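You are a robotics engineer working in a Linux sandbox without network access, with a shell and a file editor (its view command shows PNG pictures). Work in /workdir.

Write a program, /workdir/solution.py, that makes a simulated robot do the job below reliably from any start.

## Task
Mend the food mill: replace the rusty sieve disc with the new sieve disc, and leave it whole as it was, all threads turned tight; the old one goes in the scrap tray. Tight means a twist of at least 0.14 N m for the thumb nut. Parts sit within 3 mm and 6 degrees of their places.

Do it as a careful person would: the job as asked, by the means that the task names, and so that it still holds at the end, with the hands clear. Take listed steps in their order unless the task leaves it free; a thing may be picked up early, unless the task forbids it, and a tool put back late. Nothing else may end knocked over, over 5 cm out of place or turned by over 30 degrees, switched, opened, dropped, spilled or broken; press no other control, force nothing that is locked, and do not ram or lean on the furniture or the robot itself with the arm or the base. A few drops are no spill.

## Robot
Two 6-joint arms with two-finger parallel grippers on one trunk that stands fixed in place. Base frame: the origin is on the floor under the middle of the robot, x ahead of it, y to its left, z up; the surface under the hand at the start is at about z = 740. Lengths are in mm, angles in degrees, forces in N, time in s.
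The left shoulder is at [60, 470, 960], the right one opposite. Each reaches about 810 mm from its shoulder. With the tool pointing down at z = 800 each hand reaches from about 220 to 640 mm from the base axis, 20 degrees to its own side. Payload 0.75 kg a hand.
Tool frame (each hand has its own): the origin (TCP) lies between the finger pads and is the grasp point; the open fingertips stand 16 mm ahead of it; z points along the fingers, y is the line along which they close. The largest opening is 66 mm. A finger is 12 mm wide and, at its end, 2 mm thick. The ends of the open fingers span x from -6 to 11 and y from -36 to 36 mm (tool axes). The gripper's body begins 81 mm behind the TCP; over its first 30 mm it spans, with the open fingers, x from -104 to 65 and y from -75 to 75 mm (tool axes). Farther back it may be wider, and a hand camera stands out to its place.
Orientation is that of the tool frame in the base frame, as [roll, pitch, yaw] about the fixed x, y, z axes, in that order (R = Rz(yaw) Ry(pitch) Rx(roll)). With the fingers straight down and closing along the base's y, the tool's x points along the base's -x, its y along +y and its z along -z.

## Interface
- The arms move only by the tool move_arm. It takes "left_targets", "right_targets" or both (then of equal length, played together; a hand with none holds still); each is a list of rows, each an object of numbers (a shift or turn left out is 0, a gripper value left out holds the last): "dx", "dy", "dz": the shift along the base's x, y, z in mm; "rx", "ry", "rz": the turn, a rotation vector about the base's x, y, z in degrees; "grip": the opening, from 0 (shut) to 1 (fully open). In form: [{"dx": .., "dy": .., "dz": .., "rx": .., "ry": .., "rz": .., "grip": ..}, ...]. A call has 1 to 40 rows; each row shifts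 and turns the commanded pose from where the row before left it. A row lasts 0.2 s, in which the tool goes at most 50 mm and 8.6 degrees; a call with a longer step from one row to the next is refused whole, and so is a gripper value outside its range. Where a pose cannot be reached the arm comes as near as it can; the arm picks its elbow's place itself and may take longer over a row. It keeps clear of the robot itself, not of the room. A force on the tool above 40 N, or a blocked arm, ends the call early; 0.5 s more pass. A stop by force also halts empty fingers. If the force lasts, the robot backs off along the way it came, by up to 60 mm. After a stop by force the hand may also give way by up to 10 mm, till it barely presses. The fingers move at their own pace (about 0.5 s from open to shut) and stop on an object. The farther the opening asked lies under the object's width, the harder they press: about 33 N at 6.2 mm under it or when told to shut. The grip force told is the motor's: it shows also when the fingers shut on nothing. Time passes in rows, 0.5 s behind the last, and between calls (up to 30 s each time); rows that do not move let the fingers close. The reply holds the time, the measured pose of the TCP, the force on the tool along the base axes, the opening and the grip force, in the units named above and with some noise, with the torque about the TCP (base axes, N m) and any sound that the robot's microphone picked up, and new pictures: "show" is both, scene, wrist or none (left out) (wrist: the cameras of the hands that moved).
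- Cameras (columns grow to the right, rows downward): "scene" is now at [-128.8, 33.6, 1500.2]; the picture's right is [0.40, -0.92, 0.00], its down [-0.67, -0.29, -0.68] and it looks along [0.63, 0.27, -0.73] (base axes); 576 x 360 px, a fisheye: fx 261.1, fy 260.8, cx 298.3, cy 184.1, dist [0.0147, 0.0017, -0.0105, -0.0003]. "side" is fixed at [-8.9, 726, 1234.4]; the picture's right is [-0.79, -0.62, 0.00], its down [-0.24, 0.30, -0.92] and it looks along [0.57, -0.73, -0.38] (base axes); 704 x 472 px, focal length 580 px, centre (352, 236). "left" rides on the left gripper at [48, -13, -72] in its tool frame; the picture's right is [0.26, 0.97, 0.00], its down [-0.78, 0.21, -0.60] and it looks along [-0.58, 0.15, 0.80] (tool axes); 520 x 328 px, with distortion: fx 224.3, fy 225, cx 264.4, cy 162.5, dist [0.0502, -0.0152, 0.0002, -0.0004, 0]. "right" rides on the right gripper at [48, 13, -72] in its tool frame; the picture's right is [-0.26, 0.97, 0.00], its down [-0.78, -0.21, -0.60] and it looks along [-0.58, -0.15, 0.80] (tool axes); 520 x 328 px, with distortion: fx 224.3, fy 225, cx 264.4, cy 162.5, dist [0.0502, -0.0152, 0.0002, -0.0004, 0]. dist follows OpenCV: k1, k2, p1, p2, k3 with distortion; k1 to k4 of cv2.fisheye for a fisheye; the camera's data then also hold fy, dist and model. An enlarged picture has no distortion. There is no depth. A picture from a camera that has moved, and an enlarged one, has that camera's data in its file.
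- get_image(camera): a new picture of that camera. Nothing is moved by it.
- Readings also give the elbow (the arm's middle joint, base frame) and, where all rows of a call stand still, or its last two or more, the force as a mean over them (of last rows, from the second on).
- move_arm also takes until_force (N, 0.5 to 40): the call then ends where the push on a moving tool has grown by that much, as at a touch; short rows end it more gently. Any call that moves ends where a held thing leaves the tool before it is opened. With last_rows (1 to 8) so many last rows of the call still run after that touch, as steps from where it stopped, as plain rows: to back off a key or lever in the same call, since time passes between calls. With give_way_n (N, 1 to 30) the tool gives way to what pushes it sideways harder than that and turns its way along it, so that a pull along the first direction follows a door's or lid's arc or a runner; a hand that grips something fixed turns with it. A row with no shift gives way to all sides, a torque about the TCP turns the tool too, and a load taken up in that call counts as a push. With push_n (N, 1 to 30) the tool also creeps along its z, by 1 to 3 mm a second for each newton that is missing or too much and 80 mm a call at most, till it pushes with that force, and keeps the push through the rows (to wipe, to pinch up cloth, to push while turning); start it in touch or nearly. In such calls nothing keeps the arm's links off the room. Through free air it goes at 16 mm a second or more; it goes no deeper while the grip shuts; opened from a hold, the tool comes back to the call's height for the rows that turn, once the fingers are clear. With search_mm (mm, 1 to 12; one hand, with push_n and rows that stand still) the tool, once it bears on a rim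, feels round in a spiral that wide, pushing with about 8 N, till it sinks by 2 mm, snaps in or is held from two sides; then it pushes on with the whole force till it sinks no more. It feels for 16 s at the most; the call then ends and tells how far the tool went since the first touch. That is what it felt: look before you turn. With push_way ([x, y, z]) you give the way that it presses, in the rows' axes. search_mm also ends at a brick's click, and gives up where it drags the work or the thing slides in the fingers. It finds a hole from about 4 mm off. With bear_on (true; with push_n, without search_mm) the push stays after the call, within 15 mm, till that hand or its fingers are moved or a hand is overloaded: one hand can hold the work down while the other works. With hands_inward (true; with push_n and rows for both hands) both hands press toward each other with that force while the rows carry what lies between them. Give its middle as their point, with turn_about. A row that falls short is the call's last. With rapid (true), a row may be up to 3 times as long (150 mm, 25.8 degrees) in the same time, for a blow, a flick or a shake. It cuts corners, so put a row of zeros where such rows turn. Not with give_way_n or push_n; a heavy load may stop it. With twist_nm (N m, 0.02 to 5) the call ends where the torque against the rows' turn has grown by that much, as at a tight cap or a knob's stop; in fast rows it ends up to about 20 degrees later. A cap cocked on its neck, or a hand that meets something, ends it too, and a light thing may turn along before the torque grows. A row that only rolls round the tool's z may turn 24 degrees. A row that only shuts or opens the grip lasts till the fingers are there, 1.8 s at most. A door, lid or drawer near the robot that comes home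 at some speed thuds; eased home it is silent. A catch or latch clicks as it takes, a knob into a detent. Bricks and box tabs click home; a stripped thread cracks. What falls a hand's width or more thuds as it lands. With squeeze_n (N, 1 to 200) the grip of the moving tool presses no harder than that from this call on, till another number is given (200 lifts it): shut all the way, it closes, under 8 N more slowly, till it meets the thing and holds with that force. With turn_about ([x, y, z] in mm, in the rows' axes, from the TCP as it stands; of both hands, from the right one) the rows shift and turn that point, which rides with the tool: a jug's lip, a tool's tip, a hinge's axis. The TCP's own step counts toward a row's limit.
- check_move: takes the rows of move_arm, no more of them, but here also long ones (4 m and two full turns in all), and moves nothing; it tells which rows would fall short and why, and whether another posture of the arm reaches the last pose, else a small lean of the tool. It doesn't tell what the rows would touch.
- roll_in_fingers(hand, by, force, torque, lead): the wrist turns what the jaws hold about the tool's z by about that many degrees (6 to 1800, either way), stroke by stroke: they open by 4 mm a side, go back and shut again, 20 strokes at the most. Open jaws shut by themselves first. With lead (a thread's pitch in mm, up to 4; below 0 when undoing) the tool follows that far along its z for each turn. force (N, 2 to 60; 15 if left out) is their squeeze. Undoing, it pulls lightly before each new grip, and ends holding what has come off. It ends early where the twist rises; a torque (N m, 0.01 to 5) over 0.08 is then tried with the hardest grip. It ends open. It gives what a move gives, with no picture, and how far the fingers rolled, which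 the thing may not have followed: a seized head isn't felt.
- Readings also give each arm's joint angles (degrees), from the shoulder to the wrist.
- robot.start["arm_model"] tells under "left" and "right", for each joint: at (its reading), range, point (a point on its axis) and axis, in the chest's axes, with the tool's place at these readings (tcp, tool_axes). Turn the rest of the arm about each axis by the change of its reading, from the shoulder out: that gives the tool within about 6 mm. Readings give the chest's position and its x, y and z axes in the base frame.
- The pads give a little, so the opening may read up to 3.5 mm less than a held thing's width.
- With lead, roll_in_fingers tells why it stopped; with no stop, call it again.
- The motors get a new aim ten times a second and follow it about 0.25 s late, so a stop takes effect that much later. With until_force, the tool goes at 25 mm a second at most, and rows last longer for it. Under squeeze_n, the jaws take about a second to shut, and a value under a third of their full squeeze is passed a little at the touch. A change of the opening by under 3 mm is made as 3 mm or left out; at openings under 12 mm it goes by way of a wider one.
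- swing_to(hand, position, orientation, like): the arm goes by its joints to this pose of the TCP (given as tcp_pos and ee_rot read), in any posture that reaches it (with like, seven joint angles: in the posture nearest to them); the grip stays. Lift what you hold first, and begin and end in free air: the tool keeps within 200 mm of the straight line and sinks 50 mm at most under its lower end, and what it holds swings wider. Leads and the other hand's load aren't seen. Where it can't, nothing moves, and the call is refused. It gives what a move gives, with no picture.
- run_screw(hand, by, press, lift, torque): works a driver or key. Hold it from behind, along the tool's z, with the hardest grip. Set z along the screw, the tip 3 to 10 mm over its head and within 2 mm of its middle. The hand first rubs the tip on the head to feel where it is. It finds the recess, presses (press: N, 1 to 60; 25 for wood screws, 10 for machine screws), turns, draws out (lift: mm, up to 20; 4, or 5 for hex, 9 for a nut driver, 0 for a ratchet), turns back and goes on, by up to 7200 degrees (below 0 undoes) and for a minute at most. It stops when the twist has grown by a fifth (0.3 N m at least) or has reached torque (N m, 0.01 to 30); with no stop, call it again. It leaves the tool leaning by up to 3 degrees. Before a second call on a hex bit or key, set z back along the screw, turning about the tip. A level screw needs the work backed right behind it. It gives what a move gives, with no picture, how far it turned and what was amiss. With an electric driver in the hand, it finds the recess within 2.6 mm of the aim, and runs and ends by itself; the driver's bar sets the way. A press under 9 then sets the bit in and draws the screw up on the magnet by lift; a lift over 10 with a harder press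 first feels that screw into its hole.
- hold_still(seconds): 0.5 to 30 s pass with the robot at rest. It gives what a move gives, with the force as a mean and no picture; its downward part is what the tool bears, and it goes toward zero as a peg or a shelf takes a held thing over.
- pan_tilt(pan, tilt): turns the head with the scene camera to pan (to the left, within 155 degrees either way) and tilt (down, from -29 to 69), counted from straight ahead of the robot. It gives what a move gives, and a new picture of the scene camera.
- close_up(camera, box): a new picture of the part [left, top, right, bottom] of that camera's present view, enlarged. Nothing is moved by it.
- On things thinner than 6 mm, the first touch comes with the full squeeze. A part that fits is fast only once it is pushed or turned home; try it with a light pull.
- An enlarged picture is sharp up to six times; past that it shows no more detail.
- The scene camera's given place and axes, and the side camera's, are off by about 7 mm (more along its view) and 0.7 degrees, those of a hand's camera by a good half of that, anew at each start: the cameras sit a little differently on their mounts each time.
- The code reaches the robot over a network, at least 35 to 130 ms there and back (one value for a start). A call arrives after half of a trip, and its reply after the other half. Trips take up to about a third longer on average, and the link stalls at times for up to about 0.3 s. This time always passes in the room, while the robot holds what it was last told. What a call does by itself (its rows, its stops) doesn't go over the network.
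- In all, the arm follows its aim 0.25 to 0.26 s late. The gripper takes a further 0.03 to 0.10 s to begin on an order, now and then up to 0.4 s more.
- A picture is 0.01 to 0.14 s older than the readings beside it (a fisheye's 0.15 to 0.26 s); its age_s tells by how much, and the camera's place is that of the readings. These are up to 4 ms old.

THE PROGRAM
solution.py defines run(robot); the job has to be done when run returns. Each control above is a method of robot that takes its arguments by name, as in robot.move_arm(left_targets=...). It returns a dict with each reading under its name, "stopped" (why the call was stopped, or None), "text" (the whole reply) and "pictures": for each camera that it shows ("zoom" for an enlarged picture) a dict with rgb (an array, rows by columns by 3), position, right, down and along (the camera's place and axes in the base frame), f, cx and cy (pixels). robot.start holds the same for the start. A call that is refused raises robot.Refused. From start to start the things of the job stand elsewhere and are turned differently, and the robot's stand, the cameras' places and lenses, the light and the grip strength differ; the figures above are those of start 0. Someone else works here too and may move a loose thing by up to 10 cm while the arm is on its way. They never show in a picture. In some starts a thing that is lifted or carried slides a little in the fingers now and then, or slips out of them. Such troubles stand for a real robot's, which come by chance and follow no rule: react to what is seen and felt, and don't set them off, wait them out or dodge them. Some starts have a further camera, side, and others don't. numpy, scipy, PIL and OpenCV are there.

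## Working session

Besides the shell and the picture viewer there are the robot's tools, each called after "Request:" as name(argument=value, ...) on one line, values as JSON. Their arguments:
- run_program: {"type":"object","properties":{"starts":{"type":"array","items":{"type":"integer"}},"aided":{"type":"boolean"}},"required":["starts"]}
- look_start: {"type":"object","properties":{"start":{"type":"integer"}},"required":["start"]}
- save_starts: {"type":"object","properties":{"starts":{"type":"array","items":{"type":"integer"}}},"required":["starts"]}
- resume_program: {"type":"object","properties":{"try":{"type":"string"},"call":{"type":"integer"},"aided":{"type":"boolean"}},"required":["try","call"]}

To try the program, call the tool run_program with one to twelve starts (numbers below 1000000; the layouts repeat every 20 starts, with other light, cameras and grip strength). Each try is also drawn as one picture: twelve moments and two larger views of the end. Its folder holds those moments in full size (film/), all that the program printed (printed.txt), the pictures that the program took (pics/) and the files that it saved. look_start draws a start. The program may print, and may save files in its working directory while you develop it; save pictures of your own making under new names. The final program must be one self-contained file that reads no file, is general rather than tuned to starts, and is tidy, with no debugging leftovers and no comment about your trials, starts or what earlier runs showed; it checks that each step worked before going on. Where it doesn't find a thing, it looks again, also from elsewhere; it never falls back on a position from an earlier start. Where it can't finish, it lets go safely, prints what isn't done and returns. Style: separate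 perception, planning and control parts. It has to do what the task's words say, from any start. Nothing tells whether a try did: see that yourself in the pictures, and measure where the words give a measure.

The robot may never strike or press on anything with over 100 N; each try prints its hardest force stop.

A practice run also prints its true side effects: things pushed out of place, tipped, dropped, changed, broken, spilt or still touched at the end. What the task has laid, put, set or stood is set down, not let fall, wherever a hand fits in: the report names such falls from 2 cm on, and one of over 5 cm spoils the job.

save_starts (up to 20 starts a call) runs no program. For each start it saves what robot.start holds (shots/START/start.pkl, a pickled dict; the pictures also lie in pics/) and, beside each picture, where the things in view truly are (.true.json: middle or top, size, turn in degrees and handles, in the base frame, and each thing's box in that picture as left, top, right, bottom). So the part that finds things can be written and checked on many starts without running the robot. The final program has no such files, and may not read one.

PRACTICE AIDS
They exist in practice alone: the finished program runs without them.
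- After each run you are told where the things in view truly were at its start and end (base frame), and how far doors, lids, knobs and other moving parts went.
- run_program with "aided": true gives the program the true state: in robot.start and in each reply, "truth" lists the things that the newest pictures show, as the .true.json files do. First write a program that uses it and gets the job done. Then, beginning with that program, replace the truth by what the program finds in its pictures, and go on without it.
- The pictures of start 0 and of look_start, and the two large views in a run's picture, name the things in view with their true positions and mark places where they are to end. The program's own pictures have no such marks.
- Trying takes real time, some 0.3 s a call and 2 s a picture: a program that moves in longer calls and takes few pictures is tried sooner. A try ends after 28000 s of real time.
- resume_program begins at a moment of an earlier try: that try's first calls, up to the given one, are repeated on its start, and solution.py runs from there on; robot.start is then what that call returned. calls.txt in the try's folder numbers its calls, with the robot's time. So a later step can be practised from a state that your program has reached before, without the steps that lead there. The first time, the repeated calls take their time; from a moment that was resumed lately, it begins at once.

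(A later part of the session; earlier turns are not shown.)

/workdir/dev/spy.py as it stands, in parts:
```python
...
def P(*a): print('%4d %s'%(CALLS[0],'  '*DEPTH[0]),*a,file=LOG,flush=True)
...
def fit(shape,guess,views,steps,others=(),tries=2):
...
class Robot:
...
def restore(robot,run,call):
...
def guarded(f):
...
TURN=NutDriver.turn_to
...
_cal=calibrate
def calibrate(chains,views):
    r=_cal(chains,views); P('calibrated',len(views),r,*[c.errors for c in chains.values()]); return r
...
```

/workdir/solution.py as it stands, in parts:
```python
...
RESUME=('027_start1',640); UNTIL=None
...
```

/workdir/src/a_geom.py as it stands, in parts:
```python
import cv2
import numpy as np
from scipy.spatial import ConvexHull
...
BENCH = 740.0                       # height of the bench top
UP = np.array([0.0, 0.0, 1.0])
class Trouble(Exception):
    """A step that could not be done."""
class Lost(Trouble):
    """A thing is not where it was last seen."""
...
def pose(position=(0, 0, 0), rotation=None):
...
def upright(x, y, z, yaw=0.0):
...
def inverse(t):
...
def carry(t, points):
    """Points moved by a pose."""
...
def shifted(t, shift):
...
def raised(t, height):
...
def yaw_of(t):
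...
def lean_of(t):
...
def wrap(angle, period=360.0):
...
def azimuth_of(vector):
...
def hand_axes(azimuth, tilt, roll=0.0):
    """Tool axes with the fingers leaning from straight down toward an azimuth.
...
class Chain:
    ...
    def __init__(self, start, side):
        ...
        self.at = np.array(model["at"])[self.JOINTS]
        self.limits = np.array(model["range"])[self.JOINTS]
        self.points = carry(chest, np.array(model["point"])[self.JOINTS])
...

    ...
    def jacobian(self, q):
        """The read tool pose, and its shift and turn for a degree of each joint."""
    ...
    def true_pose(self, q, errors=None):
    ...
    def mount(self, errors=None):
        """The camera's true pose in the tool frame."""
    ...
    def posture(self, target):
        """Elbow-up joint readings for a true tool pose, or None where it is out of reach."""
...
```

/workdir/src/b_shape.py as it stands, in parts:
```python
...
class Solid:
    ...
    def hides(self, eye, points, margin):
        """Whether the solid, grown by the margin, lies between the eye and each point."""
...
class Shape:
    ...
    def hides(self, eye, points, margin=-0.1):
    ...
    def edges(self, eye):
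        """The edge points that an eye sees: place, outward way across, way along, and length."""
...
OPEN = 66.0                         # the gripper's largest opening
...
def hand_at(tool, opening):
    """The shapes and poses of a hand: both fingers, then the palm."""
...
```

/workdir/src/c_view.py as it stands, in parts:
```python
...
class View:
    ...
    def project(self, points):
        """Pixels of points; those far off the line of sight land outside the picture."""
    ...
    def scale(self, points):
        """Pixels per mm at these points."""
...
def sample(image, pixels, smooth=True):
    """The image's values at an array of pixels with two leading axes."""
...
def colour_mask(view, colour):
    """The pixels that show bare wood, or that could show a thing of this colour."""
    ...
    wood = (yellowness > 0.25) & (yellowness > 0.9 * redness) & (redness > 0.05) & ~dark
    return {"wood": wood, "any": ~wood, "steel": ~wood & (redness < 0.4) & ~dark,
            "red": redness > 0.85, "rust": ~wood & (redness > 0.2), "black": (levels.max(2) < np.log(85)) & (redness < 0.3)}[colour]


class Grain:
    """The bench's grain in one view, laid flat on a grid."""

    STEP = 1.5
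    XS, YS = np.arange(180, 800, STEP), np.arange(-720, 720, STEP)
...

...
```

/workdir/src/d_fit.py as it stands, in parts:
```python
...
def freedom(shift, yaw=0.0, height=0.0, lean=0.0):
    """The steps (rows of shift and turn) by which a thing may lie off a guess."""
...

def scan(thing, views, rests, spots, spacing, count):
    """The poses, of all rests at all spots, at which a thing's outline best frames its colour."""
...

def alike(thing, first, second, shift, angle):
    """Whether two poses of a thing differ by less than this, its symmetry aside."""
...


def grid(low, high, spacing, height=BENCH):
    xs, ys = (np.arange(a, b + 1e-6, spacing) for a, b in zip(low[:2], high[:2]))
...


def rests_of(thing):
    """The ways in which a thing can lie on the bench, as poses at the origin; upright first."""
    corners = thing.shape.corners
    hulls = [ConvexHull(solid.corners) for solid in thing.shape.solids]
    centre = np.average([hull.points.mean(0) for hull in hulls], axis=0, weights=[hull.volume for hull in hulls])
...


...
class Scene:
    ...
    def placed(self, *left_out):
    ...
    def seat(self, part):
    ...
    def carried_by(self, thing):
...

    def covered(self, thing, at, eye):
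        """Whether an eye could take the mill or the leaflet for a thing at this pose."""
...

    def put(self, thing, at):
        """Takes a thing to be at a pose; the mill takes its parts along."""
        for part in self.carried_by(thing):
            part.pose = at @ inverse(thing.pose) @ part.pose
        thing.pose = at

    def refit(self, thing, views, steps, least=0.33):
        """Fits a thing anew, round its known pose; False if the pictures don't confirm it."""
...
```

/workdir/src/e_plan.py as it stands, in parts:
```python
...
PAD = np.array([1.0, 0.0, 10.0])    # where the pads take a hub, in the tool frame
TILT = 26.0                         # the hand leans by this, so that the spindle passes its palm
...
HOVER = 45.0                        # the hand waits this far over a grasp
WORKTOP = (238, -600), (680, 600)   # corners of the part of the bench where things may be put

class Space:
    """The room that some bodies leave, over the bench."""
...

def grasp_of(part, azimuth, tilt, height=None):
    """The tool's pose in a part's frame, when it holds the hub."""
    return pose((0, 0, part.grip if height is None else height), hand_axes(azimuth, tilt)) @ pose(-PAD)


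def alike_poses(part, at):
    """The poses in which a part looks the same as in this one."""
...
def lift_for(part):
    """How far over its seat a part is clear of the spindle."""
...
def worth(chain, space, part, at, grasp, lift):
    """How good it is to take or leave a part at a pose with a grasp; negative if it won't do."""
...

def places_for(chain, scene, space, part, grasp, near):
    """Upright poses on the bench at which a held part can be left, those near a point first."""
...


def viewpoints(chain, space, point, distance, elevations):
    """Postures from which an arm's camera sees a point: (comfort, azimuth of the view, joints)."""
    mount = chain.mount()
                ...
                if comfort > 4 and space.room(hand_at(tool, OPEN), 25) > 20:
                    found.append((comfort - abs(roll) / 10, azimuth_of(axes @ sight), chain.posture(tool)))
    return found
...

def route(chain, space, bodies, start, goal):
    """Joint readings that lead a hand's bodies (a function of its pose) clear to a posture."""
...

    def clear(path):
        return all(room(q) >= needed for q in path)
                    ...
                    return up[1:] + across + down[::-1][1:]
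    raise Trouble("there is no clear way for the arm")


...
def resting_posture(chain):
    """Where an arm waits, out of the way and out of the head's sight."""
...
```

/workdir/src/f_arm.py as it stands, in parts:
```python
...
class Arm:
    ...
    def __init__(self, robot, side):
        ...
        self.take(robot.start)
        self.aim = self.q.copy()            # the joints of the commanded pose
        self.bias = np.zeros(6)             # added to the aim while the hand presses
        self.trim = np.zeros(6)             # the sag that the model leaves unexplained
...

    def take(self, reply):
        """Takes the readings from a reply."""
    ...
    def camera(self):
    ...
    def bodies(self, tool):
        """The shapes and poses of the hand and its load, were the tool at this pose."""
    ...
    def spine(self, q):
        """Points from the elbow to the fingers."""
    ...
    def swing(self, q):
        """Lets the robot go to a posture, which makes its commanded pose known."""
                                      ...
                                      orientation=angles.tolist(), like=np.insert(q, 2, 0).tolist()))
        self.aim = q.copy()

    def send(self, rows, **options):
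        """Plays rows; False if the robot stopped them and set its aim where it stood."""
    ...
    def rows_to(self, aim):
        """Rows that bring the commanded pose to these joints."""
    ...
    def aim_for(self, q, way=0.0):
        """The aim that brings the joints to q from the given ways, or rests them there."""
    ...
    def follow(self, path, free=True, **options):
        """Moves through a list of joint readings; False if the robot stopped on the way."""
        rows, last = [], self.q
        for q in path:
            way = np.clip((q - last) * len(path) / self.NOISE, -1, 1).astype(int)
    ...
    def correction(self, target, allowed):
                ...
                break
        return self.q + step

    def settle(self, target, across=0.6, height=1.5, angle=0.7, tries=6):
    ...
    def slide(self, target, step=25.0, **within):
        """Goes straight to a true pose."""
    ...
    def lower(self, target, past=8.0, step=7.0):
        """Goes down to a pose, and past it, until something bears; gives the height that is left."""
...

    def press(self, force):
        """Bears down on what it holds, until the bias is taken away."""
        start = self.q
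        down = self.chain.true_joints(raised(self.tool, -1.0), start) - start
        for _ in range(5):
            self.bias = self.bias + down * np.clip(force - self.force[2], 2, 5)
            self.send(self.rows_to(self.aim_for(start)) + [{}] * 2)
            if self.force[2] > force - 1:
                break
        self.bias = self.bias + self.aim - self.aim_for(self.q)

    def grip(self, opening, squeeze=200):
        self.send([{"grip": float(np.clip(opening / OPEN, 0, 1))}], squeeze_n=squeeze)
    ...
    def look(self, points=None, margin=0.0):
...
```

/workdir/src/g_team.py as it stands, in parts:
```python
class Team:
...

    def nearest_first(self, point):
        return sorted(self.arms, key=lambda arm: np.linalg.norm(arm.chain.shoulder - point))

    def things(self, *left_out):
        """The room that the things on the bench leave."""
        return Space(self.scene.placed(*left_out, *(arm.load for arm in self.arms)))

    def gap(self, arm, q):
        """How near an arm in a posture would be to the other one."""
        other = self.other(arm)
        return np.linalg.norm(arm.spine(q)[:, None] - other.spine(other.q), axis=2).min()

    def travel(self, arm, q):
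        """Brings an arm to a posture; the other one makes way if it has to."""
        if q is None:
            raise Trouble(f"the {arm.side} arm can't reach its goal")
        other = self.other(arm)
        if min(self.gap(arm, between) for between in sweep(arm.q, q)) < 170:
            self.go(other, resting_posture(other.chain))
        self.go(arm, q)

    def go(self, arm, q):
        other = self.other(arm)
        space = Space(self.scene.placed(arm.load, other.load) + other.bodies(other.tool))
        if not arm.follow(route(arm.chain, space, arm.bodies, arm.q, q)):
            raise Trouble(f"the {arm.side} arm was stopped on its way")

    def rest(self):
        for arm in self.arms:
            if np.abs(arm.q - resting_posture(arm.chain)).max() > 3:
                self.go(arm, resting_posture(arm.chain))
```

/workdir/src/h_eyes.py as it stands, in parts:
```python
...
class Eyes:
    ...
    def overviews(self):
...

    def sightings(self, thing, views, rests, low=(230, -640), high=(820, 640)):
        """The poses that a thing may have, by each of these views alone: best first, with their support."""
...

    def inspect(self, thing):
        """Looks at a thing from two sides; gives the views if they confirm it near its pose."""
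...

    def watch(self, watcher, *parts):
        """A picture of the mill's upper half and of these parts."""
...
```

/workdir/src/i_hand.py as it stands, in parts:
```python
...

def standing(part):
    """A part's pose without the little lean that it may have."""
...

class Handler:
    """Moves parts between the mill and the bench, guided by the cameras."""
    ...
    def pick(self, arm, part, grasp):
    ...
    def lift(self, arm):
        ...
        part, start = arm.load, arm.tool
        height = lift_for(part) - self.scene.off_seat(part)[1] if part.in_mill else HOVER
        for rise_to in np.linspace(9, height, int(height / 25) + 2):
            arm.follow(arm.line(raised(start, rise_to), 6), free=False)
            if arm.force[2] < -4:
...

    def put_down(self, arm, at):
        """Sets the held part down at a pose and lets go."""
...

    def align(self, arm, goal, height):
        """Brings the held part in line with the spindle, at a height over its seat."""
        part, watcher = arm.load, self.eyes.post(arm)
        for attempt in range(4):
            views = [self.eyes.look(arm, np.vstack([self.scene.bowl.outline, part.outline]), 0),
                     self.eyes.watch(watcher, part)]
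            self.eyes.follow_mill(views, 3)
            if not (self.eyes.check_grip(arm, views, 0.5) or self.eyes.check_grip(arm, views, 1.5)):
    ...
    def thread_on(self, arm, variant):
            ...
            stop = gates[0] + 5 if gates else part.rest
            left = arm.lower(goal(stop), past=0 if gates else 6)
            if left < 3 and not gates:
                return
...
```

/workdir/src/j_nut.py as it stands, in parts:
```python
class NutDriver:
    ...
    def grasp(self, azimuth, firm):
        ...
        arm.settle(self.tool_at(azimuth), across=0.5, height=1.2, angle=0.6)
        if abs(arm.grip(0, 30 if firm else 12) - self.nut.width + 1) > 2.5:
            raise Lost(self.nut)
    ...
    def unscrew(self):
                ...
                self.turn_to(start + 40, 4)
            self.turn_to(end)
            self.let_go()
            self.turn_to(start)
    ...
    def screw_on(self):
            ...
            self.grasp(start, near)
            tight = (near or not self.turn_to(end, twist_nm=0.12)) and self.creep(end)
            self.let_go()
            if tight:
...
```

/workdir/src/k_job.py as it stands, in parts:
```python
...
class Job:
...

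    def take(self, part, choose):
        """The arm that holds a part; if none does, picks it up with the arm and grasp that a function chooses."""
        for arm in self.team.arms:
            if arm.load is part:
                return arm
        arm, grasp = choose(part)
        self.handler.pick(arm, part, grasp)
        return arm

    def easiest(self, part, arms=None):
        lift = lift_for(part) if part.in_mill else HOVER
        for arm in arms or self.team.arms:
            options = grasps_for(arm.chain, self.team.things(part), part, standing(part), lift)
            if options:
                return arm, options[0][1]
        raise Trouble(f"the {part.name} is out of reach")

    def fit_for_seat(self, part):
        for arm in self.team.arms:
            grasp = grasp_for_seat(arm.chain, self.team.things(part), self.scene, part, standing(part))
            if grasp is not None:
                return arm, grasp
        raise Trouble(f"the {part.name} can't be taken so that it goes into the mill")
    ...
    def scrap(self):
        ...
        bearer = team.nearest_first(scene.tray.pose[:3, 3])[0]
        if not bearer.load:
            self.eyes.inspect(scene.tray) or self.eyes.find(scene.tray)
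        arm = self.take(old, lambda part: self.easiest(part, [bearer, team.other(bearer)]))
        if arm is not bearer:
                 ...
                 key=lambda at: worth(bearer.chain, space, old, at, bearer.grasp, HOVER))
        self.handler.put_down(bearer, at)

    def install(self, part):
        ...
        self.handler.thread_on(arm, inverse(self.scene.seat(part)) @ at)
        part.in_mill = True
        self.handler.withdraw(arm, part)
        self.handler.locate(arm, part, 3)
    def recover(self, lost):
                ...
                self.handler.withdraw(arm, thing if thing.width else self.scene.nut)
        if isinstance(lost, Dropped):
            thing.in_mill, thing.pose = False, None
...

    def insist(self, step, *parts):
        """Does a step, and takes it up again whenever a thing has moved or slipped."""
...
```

View /tmp/m.png

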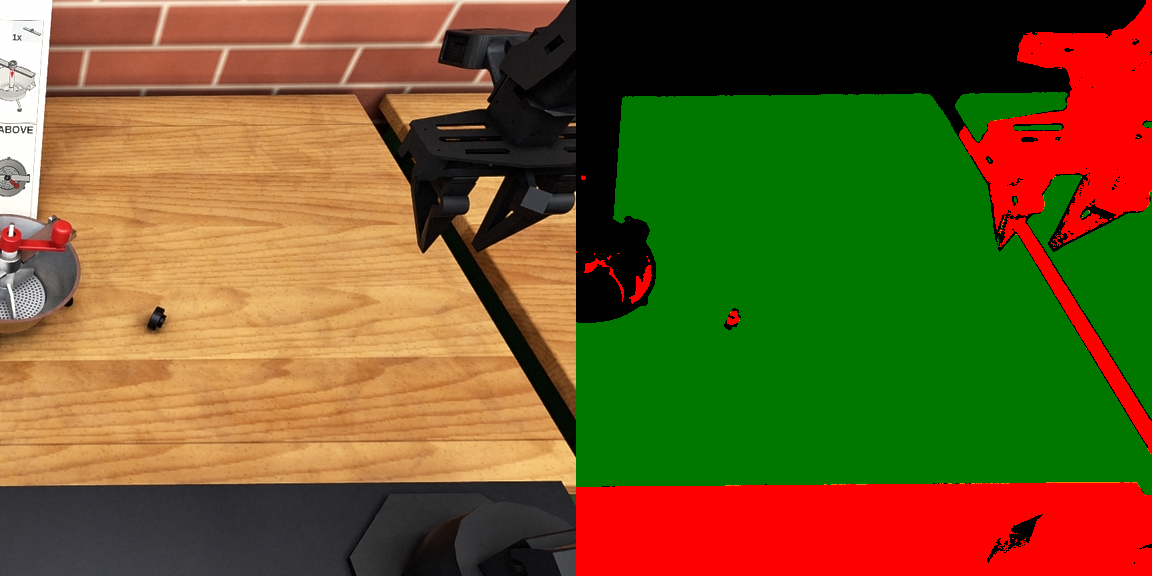

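```bash
cd /workdir && cat > dev/ed.py <<'E'
def sub(f,a,b,n=1):
    s=open('/workdir/src/'+f).read(); assert a in s,(f,a); open('/workdir/src/'+f,'w').write(s.replace(a,b,n))
def between(f,a,b,new):
    s=open('/workdir/src/'+f).read(); i=s.index(a); j=s.index(b,i) if b else len(s); open('/workdir/src/'+f,'w').write(s[:i]+new+s[j:])
E
cd dev && python - <<'E'
from ed import *
sub('a_geom.py','np.array(model["range"])[self.JOINTS]','np.array(model["range"])[self.JOINTS] + (5, -5)')
between('c_view.py','    return {"wood"','\n\n\nclass Grain','''    return {"wood": wood, "any": ~wood, "steel": ~wood & (redness < 0.4) & ~dark, "red": redness > 0.85,
            "rust": ~wood & (redness > 0.2), "black": ~wood & (levels.max(2) < np.log(120))}[colour]''')
between('d_fit.py','def scan(','def alike(','''def scan(thing, view, rests, spots, spacing, count):
    """The poses, of all rests at all spots, at which a thing's outline best frames its colour."""
    blur = 0.4 * spacing * view.scale(spots.mean(0))
    tinted, filled = (cv2.GaussianBlur(colour_mask(view, colour).astype(np.float32), (0, 0), blur)
                      for colour in (thing.colour, "any"))
    mask = (tinted + filled) / 2
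    tiles = np.unique(spots[:, :2] // 160, axis=0, return_inverse=True)[1].ravel()
    found = []
    for tile in (spots[tiles == index] for index in range(tiles.max() + 1)):
        middle = tile.mean(0)
        for rest in rests:
            core = carry(rest, (0, 0, 0.45 * thing.height)) + tile[None]
            likely = tile[sample(tinted, view.project(core))[0] > 0.15]
            if not len(likely):
                continue
            at = shifted(rest, middle)
            eye = carry(inverse(at), view.eye)
            points, across, _, lengths = thing.shape.edges(eye)
            outer = ~thing.shape.hides(eye, eye + 2 * (points + 0.7 * spacing * across - eye))
            sums = np.cumsum(lengths * outer)
            picks = np.searchsorted(sums, (np.arange(48) + 0.5) / 48 * sums[-1])
            inside, outside = (
                sample(mask, view.project(carry(at, points[picks] + way * spacing * across[picks])
                                          + (likely - middle)[:, None])).mean(1) for way in (-0.7, 0.7))
            found.append(((inside - outside).max(), shifted(rest, likely[(inside - outside).argmax()])))
    found.sort(key=lambda entry: -entry[0])
    chosen = []
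    for score, at in found:
        if score > max(0.15, 0.5 * found[0][0]) and len(chosen) < count and not any(
                alike(thing, at, other, 3 * spacing, 20) for other in chosen):
            chosen.append(at)
    return chosen


''')
between('d_fit.py','def grid(','def grid(','''def nearest_alike(thing, at, former):
    """Of the poses that look like this one, that which is turned least from a former one."""
    twist = yaw_of(inverse(at) @ former)
    return at @ upright(0, 0, 0, twist - wrap(twist, thing.period) if thing.period else twist)


''')
sub('d_fit.py','''    corners = thing.shape.corners
    hulls =''','''    if not thing.seat:
        return [np.eye(4)]
    corners = thing.shape.corners
    hulls =''')
between('d_fit.py','    def covered(','    def put(','''    def covered(self, thing, points, eye):
        """Which of these points the mill or the leaflet hides from an eye that looks for a thing."""
        hidden = np.zeros(len(points), bool)
        for other in (self.bowl, self.leaflet):
            if other is not thing and other.pose is not None:
                back = inverse(other.pose)
                hidden |= other.shape.hides(carry(back, eye), carry(back, points), 3)
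        return hidden

''')
sub('d_fit.py','''        for part in self.carried_by(thing):
            part.pose''','''        if thing.pose is not None:
            at = nearest_alike(thing, at, thing.pose)
        for part in self.carried_by(thing):
            part.pose''')

# planning
sub('e_plan.py','''def grasp_of(part, azimuth, tilt, height=None):
    """The tool's pose in a part's frame, when it holds the hub."""
    return pose((0, 0, part.grip if height is None else height), hand_axes(azimuth, tilt)) @ pose(-PAD)
''','''def grasp_of(part, azimuth, tilt, roll=0):
    """The tool's pose in a part's frame, when it holds the hub."""
    height = part.grip if tilt < 90 else part.grip - 3
    return pose((0, 0, height), hand_axes(azimuth, tilt, roll)) @ pose(-PAD)


def standing(part):
    """A part's pose without the little lean that it may have."""
    if lean_of(part.pose) > UPRIGHT:
        return part.pose
    return upright(*carry(part.pose, (0, 0, part.grip)) - part.grip * UP, yaw_of(part.pose))
''')
sub('e_plan.py','WORKTOP =','UPRIGHT = 15.0                      # a part that leans more than this has fallen over\nWORKTOP =')
between('i_hand.py','def standing','class Handler','')
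between('e_plan.py','def places_for','def viewpoints','''def places_for(chain, scene, space, part, grasp, near, rest=np.eye(4)):
    """Poses on the bench at which a held part can be left, those near a point first."""
    spots = grid(*WORKTOP, 20)
    reach = np.linalg.norm((spots - chain.shoulder)[:, :2], axis=1)
    cost = np.linalg.norm((spots - near)[:, :2], axis=1) + 0.8 * np.abs(reach - 420)
    for thing in scene.things:
        if thing.pose is not None and thing is not part:
            low = carry(thing.pose, thing.shape.skin[::4])
            gaps = np.linalg.norm(spots[:, None, :2] - low[:, :2], axis=2).min(1)
            gaps[np.linalg.norm((spots - thing.pose[:3, 3])[:, :2], axis=1) < 80] = 0
            cost += np.where(gaps < 40, np.inf, 3 * np.maximum(min(part.radius, 55) + 55 - gaps, 0))
    options = [(cost[i] + 0.7 * abs(swerve), i, swerve) for i in np.flatnonzero((reach < 680) & np.isfinite(cost))
               for swerve in (0, 30, -30, 60, -60, 90, -90)]
    facing = azimuth_of((rest @ grasp)[:3, 2])
    for _, i, swerve in sorted(options):
        at = upright(*spots[i], azimuth_of(spots[i] - chain.shoulder) + swerve - facing) @ rest
        outline = carry(at, part.shape.corners)[:, :2]
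        if ((outline >= WORKTOP[0]) & (outline <= WORKTOP[1])).all() and (
                space.room([(part.shape, at)], 30, 0) > 18 and worth(chain, space, part, at, grasp, HOVER) > 12):
            yield at


def righting(chain, scene, space, part):
    """A grasp on a fallen part, and a place at which it leaves it upright or more nearly so; or None."""
    grasps = [grasp_of(part, azimuth, tilt, roll) for azimuth in range(0, 360, 10) for roll in (0, 180)
              for tilt in (TILT, 40, 52, 65, 80, 128, 140)]
    options = [(worth(chain, space, part, part.pose, grasp, HOVER) - 30 * abs((part.pose @ grasp)[2, 1]), grasp)
               for grasp in grasps if abs((part.pose @ grasp)[2, 1]) < 0.4]
    options = sorted((option for option in options if option[0] > 0), key=lambda option: -option[0])
    for rest in sorted(rests_of(part), key=lean_of):
        for _, grasp in options if lean_of(rest) < lean_of(part.pose) - 25 else ():
            for alike_rest in alike_poses(part, rest):
                tool = shifted(alike_rest, BENCH * UP) @ grasp
                if tool[2, 2] < -0.3 and abs(tool[2, 1]) < 0.4 and Space([]).room(hand_at(tool, OPEN)) > 0:
                    at = next(places_for(chain, scene, space, part, grasp, part.pose[:3, 3], alike_rest), None)
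                    if at is not None:
                        return grasp, at
                    break


''')
between('e_plan.py','def route(','    def clear','''def route(chain, room, start, goal):
    """Joint readings that lead to a posture and keep some room (a function of the joints); or None."""
''')
sub('e_plan.py','''    raise Trouble("there is no clear way for the arm")
''','')

# arm
sub('f_arm.py','''    NOISE =''','''    GIVE = np.array([0.35, 0.3, 0.3, 1.0, 1.0, 0])              # for a torque of 1 N m
    NOISE =''')
sub('f_arm.py','''        self.bias = np.zeros(6)             # added''','''        self.aim_known = False
        self.bias = np.zeros(6)             # added''')
sub('f_arm.py','''        self.aim = q.copy()

    def send''','''        self.aim, self.aim_known = q.copy(), True

    def send''')
sub('f_arm.py','''                self.aim = self.q.copy()
            if self.load''','''                self.aim, self.aim_known = self.aim_for(self.q), False
            if self.load''')
sub('f_arm.py','''        rows, last = [], self.q
''','''        if free and not self.aim_known:
            self.swing(self.aim_for(self.q))
        rows, last = [], self.q
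''')
sub('f_arm.py','        return self.q + step\n','        return self.q + step * 3 / max(np.abs(step).max(), 3)\n')
between('f_arm.py','    def press(','    def grip(','''    def press(self, force):
        """Bears straight down on what it holds, until the bias is taken away."""
        newton = -self.GIVE * np.degrees(self.chain.jacobian(self.q)[1][2]) / 1000
        asked = force
        for _ in range(4):
            self.bias = asked * newton
            self.send(self.rows_to(self.aim_for(self.q)) + [{}] * 2)
            if self.force[2] > force - 2:
                break
            asked += min(force - self.force[2], 0.4 * force)

''')
between('g_team.py','    def nearest_first',None,'''    def nearest_first(self, point):
        """Both arms, an empty one before a laden one."""
        return sorted(self.arms, key=lambda arm: (bool(arm.load), np.linalg.norm(arm.chain.shoulder - point)))

    def things(self, *left_out):
        """The room that the things on the bench leave."""
        return Space(self.scene.placed(*left_out, *(arm.load for arm in self.arms)))

    def gap(self, arm, q):
        """The room between an arm in a posture and the other one."""
        other = self.other(arm)
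        return np.linalg.norm(arm.spine(q)[:, None] - other.spine(other.q), axis=2).min() - 155

    def way(self, arm, q):
        """A route to a posture, past the things and the other arm; or None."""
        other = self.other(arm)
        space = Space(self.scene.placed(arm.load, other.load) + other.bodies(other.tool))

        def room(joints):
            return min(space.room(arm.bodies(arm.chain.true_pose(joints)), 16), self.gap(arm, joints))
        return route(arm.chain, room, arm.q, q) if self.gap(arm, q) > 15 else None

    def travel(self, arm, q):
        """Brings an arm to a posture; the other one makes way if it has to."""
        if q is None:
            raise Trouble(f"the {arm.side} arm can't reach its goal")
        path = self.way(arm, q)
        if not path:
            self.retire(self.other(arm))
            path = self.way(arm, q)
        self.go(arm, path)

    def go(self, arm, path):
        if not path:
            raise Trouble(f"there is no clear way for the {arm.side} arm")
        if not arm.follow(path):
            raise Trouble(f"the {arm.side} arm was stopped on its way")

    def retire(self, arm):
        if np.abs(arm.q - resting_posture(arm.chain)).max() > 3:
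            self.go(arm, self.way(arm, resting_posture(arm.chain)))

    def rest(self):
        for arm in sorted(self.arms, key=lambda arm: -arm.tool[2, 3]):
            self.retire(arm)
''')

# eyes
between('h_eyes.py','    def sightings','    def calibrate','''    def tour(self, middle):
        """Pictures of the bench from the hands, one after another, beginning near a point."""
        spots = grid((320, -440), (700, 440), 220)
        for spot in sorted(spots, key=lambda spot: np.linalg.norm(spot - middle)):
            for arm in self.team.nearest_first(spot):
                options = viewpoints(arm.chain, self.team.things(), spot, 330, (65,))
                if options:
                    self.team.travel(arm, max(options, key=lambda option: option[0])[2])
                    yield [self.look(arm)]
                    break

    def sightings(self, thing, views, rests, low=(215, -640), high=(820, 640)):
        """The poses that a thing may have, by each of these views alone: best first, with their support."""
        spacing = float(np.clip(thing.radius / 6, 3, 10))
        turns = [upright(0, 0, 0, yaw) @ rest for rest in rests
                 for yaw in np.arange(0, 360 if lean_of(rest) % 179 > 1 else max(thing.period, 1), 8)]
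        spots, found = grid(low, high, spacing), []
        for view in views:
            seen = spots[view.inside(view.project(spots), 10)]
            seen = seen[~self.scene.covered(thing, seen + 0.4 * thing.height * UP, view.eye)]
            for guess in scan(thing, view, turns, seen, spacing, 5) if len(seen) else []:
                found.append(fit(thing.shape, guess, [view], freedom(1.3 * spacing, 6), self.scene.placed(thing)))
        others = self.team.things(thing, *self.scene.carried_by(thing))
        return sorted((entry for entry in found if others.room([(thing.shape, entry[0])], 5, 0) > -6),
                      key=lambda entry: -entry[1])

    def survey(self):
        """Finds the things, calibrates the arms, and learns how the mill is put together."""
        scene = self.scene
        for arm in self.team.arms:
            arm.swing(resting_posture(arm.chain))
        views = self.overviews()
        for thing in (scene.bowl, scene.leaflet, scene.tray, scene.new):
            found = self.sightings(thing, views, [np.eye(4)])
            if found and found[0][1] > 0.25:
                thing.pose = found[0][0]
        self.calibrate()
        views = self.inspect(scene.bowl) or self.find(scene.bowl)
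        for part in (scene.bridge, scene.nut, scene.old, scene.crank, scene.paddle):
            part.in_mill, part.pose = True, scene.seat(part)
            if part in (scene.crank, scene.paddle):
                part.pose, _ = self.fit_on_spindle(part, views)
                part.yaw_in_mill = yaw_of(inverse(scene.bowl.pose) @ part.pose)
        for thing in (scene.new, scene.tray):
            self.inspect(thing) or self.find(thing)

    def fit_on_spindle(self, part, views, heights=(0,)):
        """The pose on the spindle at which a part fits some views best, and its support."""
        guesses = [self.scene.seat(part) @ upright(0, 0, height, yaw) for height in heights
                   for yaw in wrap(np.arange(0, max(part.period, 1), 15), part.period or 360)]
        return max((fit(part.shape, guess, views, freedom(1, 9, 2, 3), self.scene.placed(part), 1)
                    for guess in guesses), key=lambda entry: entry[1])

''')
between('h_eyes.py','    def inspect','    def watch','''    def stereo(self, thing):
        """Pictures of a thing's place from two sides, by a hand that can get there."""
        middle = carry(thing.pose, (0, 0, thing.height / 2))
        for arm in self.team.nearest_first(middle):
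            options = viewpoints(arm.chain, self.team.things(), middle, 190 + min(thing.radius, 100), (40, 55, 70))
            options = [(comfort - 100 * self.scene.covered(thing, middle[None], eye)[0], azimuth_of(middle - eye), q)
                       for comfort, eye, q in options]
            views, sides = [], []
            while options and len(views) < 2:
                _, side, q = max(options, key=lambda option: option[0] + sum(
                    25 * abs(np.sin(np.radians(option[1] - side))) for side in sides))
                self.team.travel(arm, q)
                sides.append(side)
                views.append(self.look(arm, thing.outline, 40))
            if views:
                return views
        return []

    def inspect(self, thing):
        """Has a close look at a thing; gives the views if they show it near its pose."""
        if thing.pose is None:
            return None
        views, origin = self.stereo(thing), thing.pose[:3, 3]
        reach = 35 + (thing.radius if thing.seat else 0)
        found = [fit(thing.shape, guess, views, freedom(3, 3), self.scene.placed(thing))
                 for guess, _ in self.sightings(thing, views, rests_of(thing), origin - reach, origin + reach)[:4]]
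        at, support = max(found, key=lambda entry: entry[1], default=(None, 0))
        if support < 0.35:
            return None
        self.scene.put(thing, at)
        return views

    def find(self, thing):
        """Looks all over for a thing that isn't where it was; gives the views that confirm it."""
        former, tried = thing.pose, []
        for views in itertools.chain([self.overviews()], self.tour(np.zeros(3) if former is None else former[:3, 3])):
            for guess, support in self.sightings(thing, views, rests_of(thing))[:4]:
                if support > 0.25 and all(np.linalg.norm(guess[:3, 3] - spot) > 35 for spot in tried):
                    tried.append(guess[:3, 3])
                    self.scene.put(thing, guess)
                    confirmed = self.inspect(thing)
                    if confirmed:
                        return confirmed
        raise Trouble(f"the {thing.name} is nowhere to be seen")

    def post(self, worker):
        """Has the other arm watch the top of the mill, across the worker's line of sight; None if it can't."""
        watcher = self.team.other(worker)
        top = carry(self.scene.bowl.pose, (0, 0, 140))
        along = azimuth_of(top - worker.camera[:3, 3])

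        def crossing(eye):
            return abs(np.sin(np.radians(azimuth_of(top - eye) - along)))

        x, y, depth = carry(inverse(watcher.camera), top)
        if 260 < depth < 350 and max(abs(x), abs(y + 0.25 * depth)) < 40 and crossing(watcher.camera[:3, 3]) > 0.7:
            return watcher
        options = viewpoints(watcher.chain, self.team.things(), top, 310, (20, 28))
        for _, _, q in sorted(options, key=lambda option: -option[0] - 30 * crossing(option[1])):
            path = self.team.gap(watcher, q) > 35 and self.team.way(watcher, q)
            if path:
                self.team.go(watcher, path)
                return watcher

''')
sub('e_plan.py','(comfort, azimuth of the view, joints)',"(comfort, the camera's place, joints)")
sub('e_plan.py','azimuth_of(axes @ sight), chain.posture(tool)','carry(tool, mount[:3, 3]), chain.posture(tool)')
sub('a_geom.py','import cv2\n','import itertools\n\nimport cv2\n')

# handler
between('i_hand.py','    def put_down','    def align','''    def put_down(self, arm, at, into=None):
        """Sets the held part down at a pose, which may be inside some thing, and lets go."""
        part = arm.load
        self.team.travel(arm, arm.chain.posture(raised(at @ arm.grasp, HOVER)))
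        self.feel_grip(arm)
        if into and not self.scene.refit(into, [self.eyes.look(arm, into.outline)], freedom(8, 4), least=0.25):
            raise Lost(into)
        arm.focus = inverse(arm.grasp)[:3, 3]
        arm.slide(raised(at @ arm.grasp, 12), 10, across=2, height=3, angle=1)
        arm.lower(at @ arm.grasp)
        self.withdraw(arm, part)
        part.pose = pose((*part.pose[:2, 3], at[2, 3]), at[:3, :3])

''')
sub('i_hand.py','''    def align(self, arm, goal, height):
        """Brings the held part in line with the spindle, at a height over its seat."""
        part, watcher = arm.load, self.eyes.post(arm)
        for attempt in range(4):
            views = [self.eyes.look(arm, np.vstack([self.scene.bowl.outline, part.outline]), 0),
                     self.eyes.watch(watcher, part)]
''','''    def align(self, arm, watcher, goal, height):
        """Brings the held part in line with the spindle, at a height over its seat."""
        part = arm.load
        for _ in range(4):
            views = [self.eyes.look(arm, np.vstack([self.scene.bowl.outline, part.outline]), 0)]
            views += [self.eyes.watch(watcher, part)] if watcher else []
''')
sub('i_hand.py','''        height = lift_for(part)
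        while True:
            self.align(arm, goal, height)''','''        height, watcher = lift_for(part), self.eyes.post(arm)
        while True:
            self.align(arm, watcher, goal, height)''')
sub('i_hand.py','''            left = arm.lower(goal(stop), past=0 if gates else 6)
''','''            part.in_mill = stop < part.gates[0]
            left = arm.lower(goal(stop), past=0 if gates else 6)
''')
sub('j_nut.py','arm.grip(0, 30 if firm else 12)','arm.grip(0, 30)')
sub('j_nut.py','''            self.turn_to(end)
''','''            self.turn_to((start + end) / 2)
            self.turn_to(end)
''')
sub('j_nut.py','''            tight = (near or not self.turn_to(end, twist_nm=0.12)) and self.creep(end)
''','''            free = not near and all(self.turn_to(stop, twist_nm=0.15) for stop in ((start + end) / 2, end))
            tight = not free and self.creep(end)
''')
between('k_job.py','    def take(','    def easiest','''    def take(self, part, choose):
        """The arm that holds a part; if none does, picks it up with the arm and grasp that a function chooses."""
        for arm in self.team.arms:
            if arm.load is part:
                return arm
        while lean_of(part.pose) > UPRIGHT:
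            self.set_up(part)
        arm, grasp = choose(part)
        self.handler.pick(arm, part, grasp)
        return arm

    def set_up(self, part):
        """Turns a fallen part toward upright."""
        for arm in self.team.nearest_first(part.pose[:3, 3]):
            plan = righting(arm.chain, self.scene, self.team.things(part), part)
            if plan:
                self.handler.pick(arm, part, plan[0])
                self.handler.put_down(arm, plan[1])
                return
        raise Trouble(f"the {part.name} has fallen so that it can't be taken")

''')
sub('k_job.py','''        if not bearer.load:
            self.eyes.inspect(scene.tray) or self.eyes.find(scene.tray)
''','')
sub('k_job.py','self.handler.put_down(bearer, at)','self.handler.put_down(bearer, at, scene.tray)')
sub('k_job.py','''        part.in_mill = True
        self.handler.withdraw''','''        self.handler.withdraw''')
between('k_job.py','        if isinstance(lost, Dropped)','    def insist','''        if thing.in_mill and isinstance(lost, Dropped):
            thing.pose, thing.in_mill = self.scene.seat(thing), True
            views = self.eyes.inspect(self.scene.bowl) or self.eyes.find(self.scene.bowl)
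            thing.pose, support = self.eyes.fit_on_spindle(thing, views, (0, 4, 8, 12))
            thing.in_mill = support > 0.4
            if thing.in_mill:
                return
        self.eyes.find(self.scene.bowl if thing.in_mill else thing)

''')
E
sed -i 's/^spy(Eyes,.sightings.,quiet=True)/spy(Eyes,"sightings","fit_on_spindle",quiet=True)/; s/spy(Job,.recover.)/spy(Job,"recover","set_up")/' spy.py
cat > m_dbg.py <<'E'
def run(robot):
    robot=Robot(robot); job=JOB[0]=restore(robot,*RESUME[:2]); R=job.team.arms[0]; D=job.driver
    def truth():
        robot.get_image(camera='right'); return ' '.join('%s y%s t%s'%(n.split()[-1],t.get('yaw'),t.get('tilt')) for n,t in TRUTH.items() if n.split()[-1] in('nut','crank','bowl'))
    def creep(end):
        while D.azimuth>end:
            TURN(D,D.azimuth-(4 if R.torque[2]>0.1 else 12),6); lag=R.q[5]-R.aim[5]-R.trim[5]
            if abs(lag)>0.45 or R.torque[2]>0.1: P('az %.1f lag %.2f'%(D.azimuth,lag),'F',R.force,'T',R.torque,'z %.2f'%R.tool[2,3],truth())
            if R.torque[2]>0.7: return True
        return False
    D.creep=creep
    guarded(D.screw_on)
E
./mk.sh m_dbg "('027_start1',640)"; grep -n "aim_known\|aim,a.trim" spy.py | head -3
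```

```text
85:        a.chain.__dict__.update(d['chain']); a.aim,a.trim,a.bias,a.grasp=d['aim'],d['trim'],d['bias'],d['grasp']; a.load=by.get(d['load']); a.take(r)
```

Request:
resume_program(try="027_start1", call=640, aided=true)

```text
start 1: the program ran to its end; ended at 1611 s after 503 calls; force stops 0; side effects: fm bowl is still touched; fm nut is still touched; picture: runs/031_start1/film.png
truly, at the start (base frame, mm): food mill bowl middle [381.0, 5.0, 821.0], turned -121.0 degrees; sieve disc middle [454.0, -295.0, 753.0], turned -134.0 degrees; mill paddle middle [347.0, -43.0, 821.0], turned -121.0 degrees; mill bridge middle [353.0, -33.0, 843.0], turned -121.0 degrees; mill crank middle [327.0, -42.0, 883.0], turned -161.0 degrees; thumb nut middle [353.0, -33.0, 894.0], turned -121.0 degrees; rusty sieve disc middle [353.0, -33.0, 786.0], turned -121.0 degrees; scrap tray top [475.0, 295.0, 744.0], turned -90.0 degrees; scrap tray middle [475.0, 295.0, 752.0], turned -90.0 degrees; leaflet middle [735.0, -155.0, 873.0], turned -83.0 degrees
truly, at the end (base frame, mm): food mill bowl middle [296.0, -26.0, 837.0], turned -134.0 degrees; sieve disc middle [271.0, -66.0, 802.0], turned -27.0 degrees; mill paddle middle [253.0, -64.0, 834.0], turned -136.0 degrees; mill bridge middle [256.0, -49.0, 855.0], turned -134.0 degrees; mill crank middle [216.0, -41.0, 883.0], turned -176.0 degrees; thumb nut middle [240.0, -37.0, 901.0], turned 89.0 degrees; rusty sieve disc middle [479.0, 296.0, 757.0], turned -167.0 degrees; scrap tray top [475.0, 295.0, 744.0], turned -90.0 degrees
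lution.py", line 2061, in guarded
    try: f()
         ~^^
  File "solution.py", line 1999, in g
    try: r=f(self,*a,**k)
           ~^^^^^^^^^^^^^
  File "solution.py", line 1851, in screw_on
    near = self.measure() < drop + 1
           ~~~~~~~~~~~~^^
  File "solution.py", line 1999, in g
    try: r=f(self,*a,**k)
           ~^^^^^^^^^^^^^
  File "solution.py", line 1774, in measure
    self.eyes.follow_mill([view], shift)
    ~~~~~~~~~~~~~~~~~~~~~^^^^^^^^^^^^^^^
  File "solution.py", line 1608, in follow_mill
    raise Lost(scene.bowl)
<run_path>.Lost: the food mill is not where it was
```

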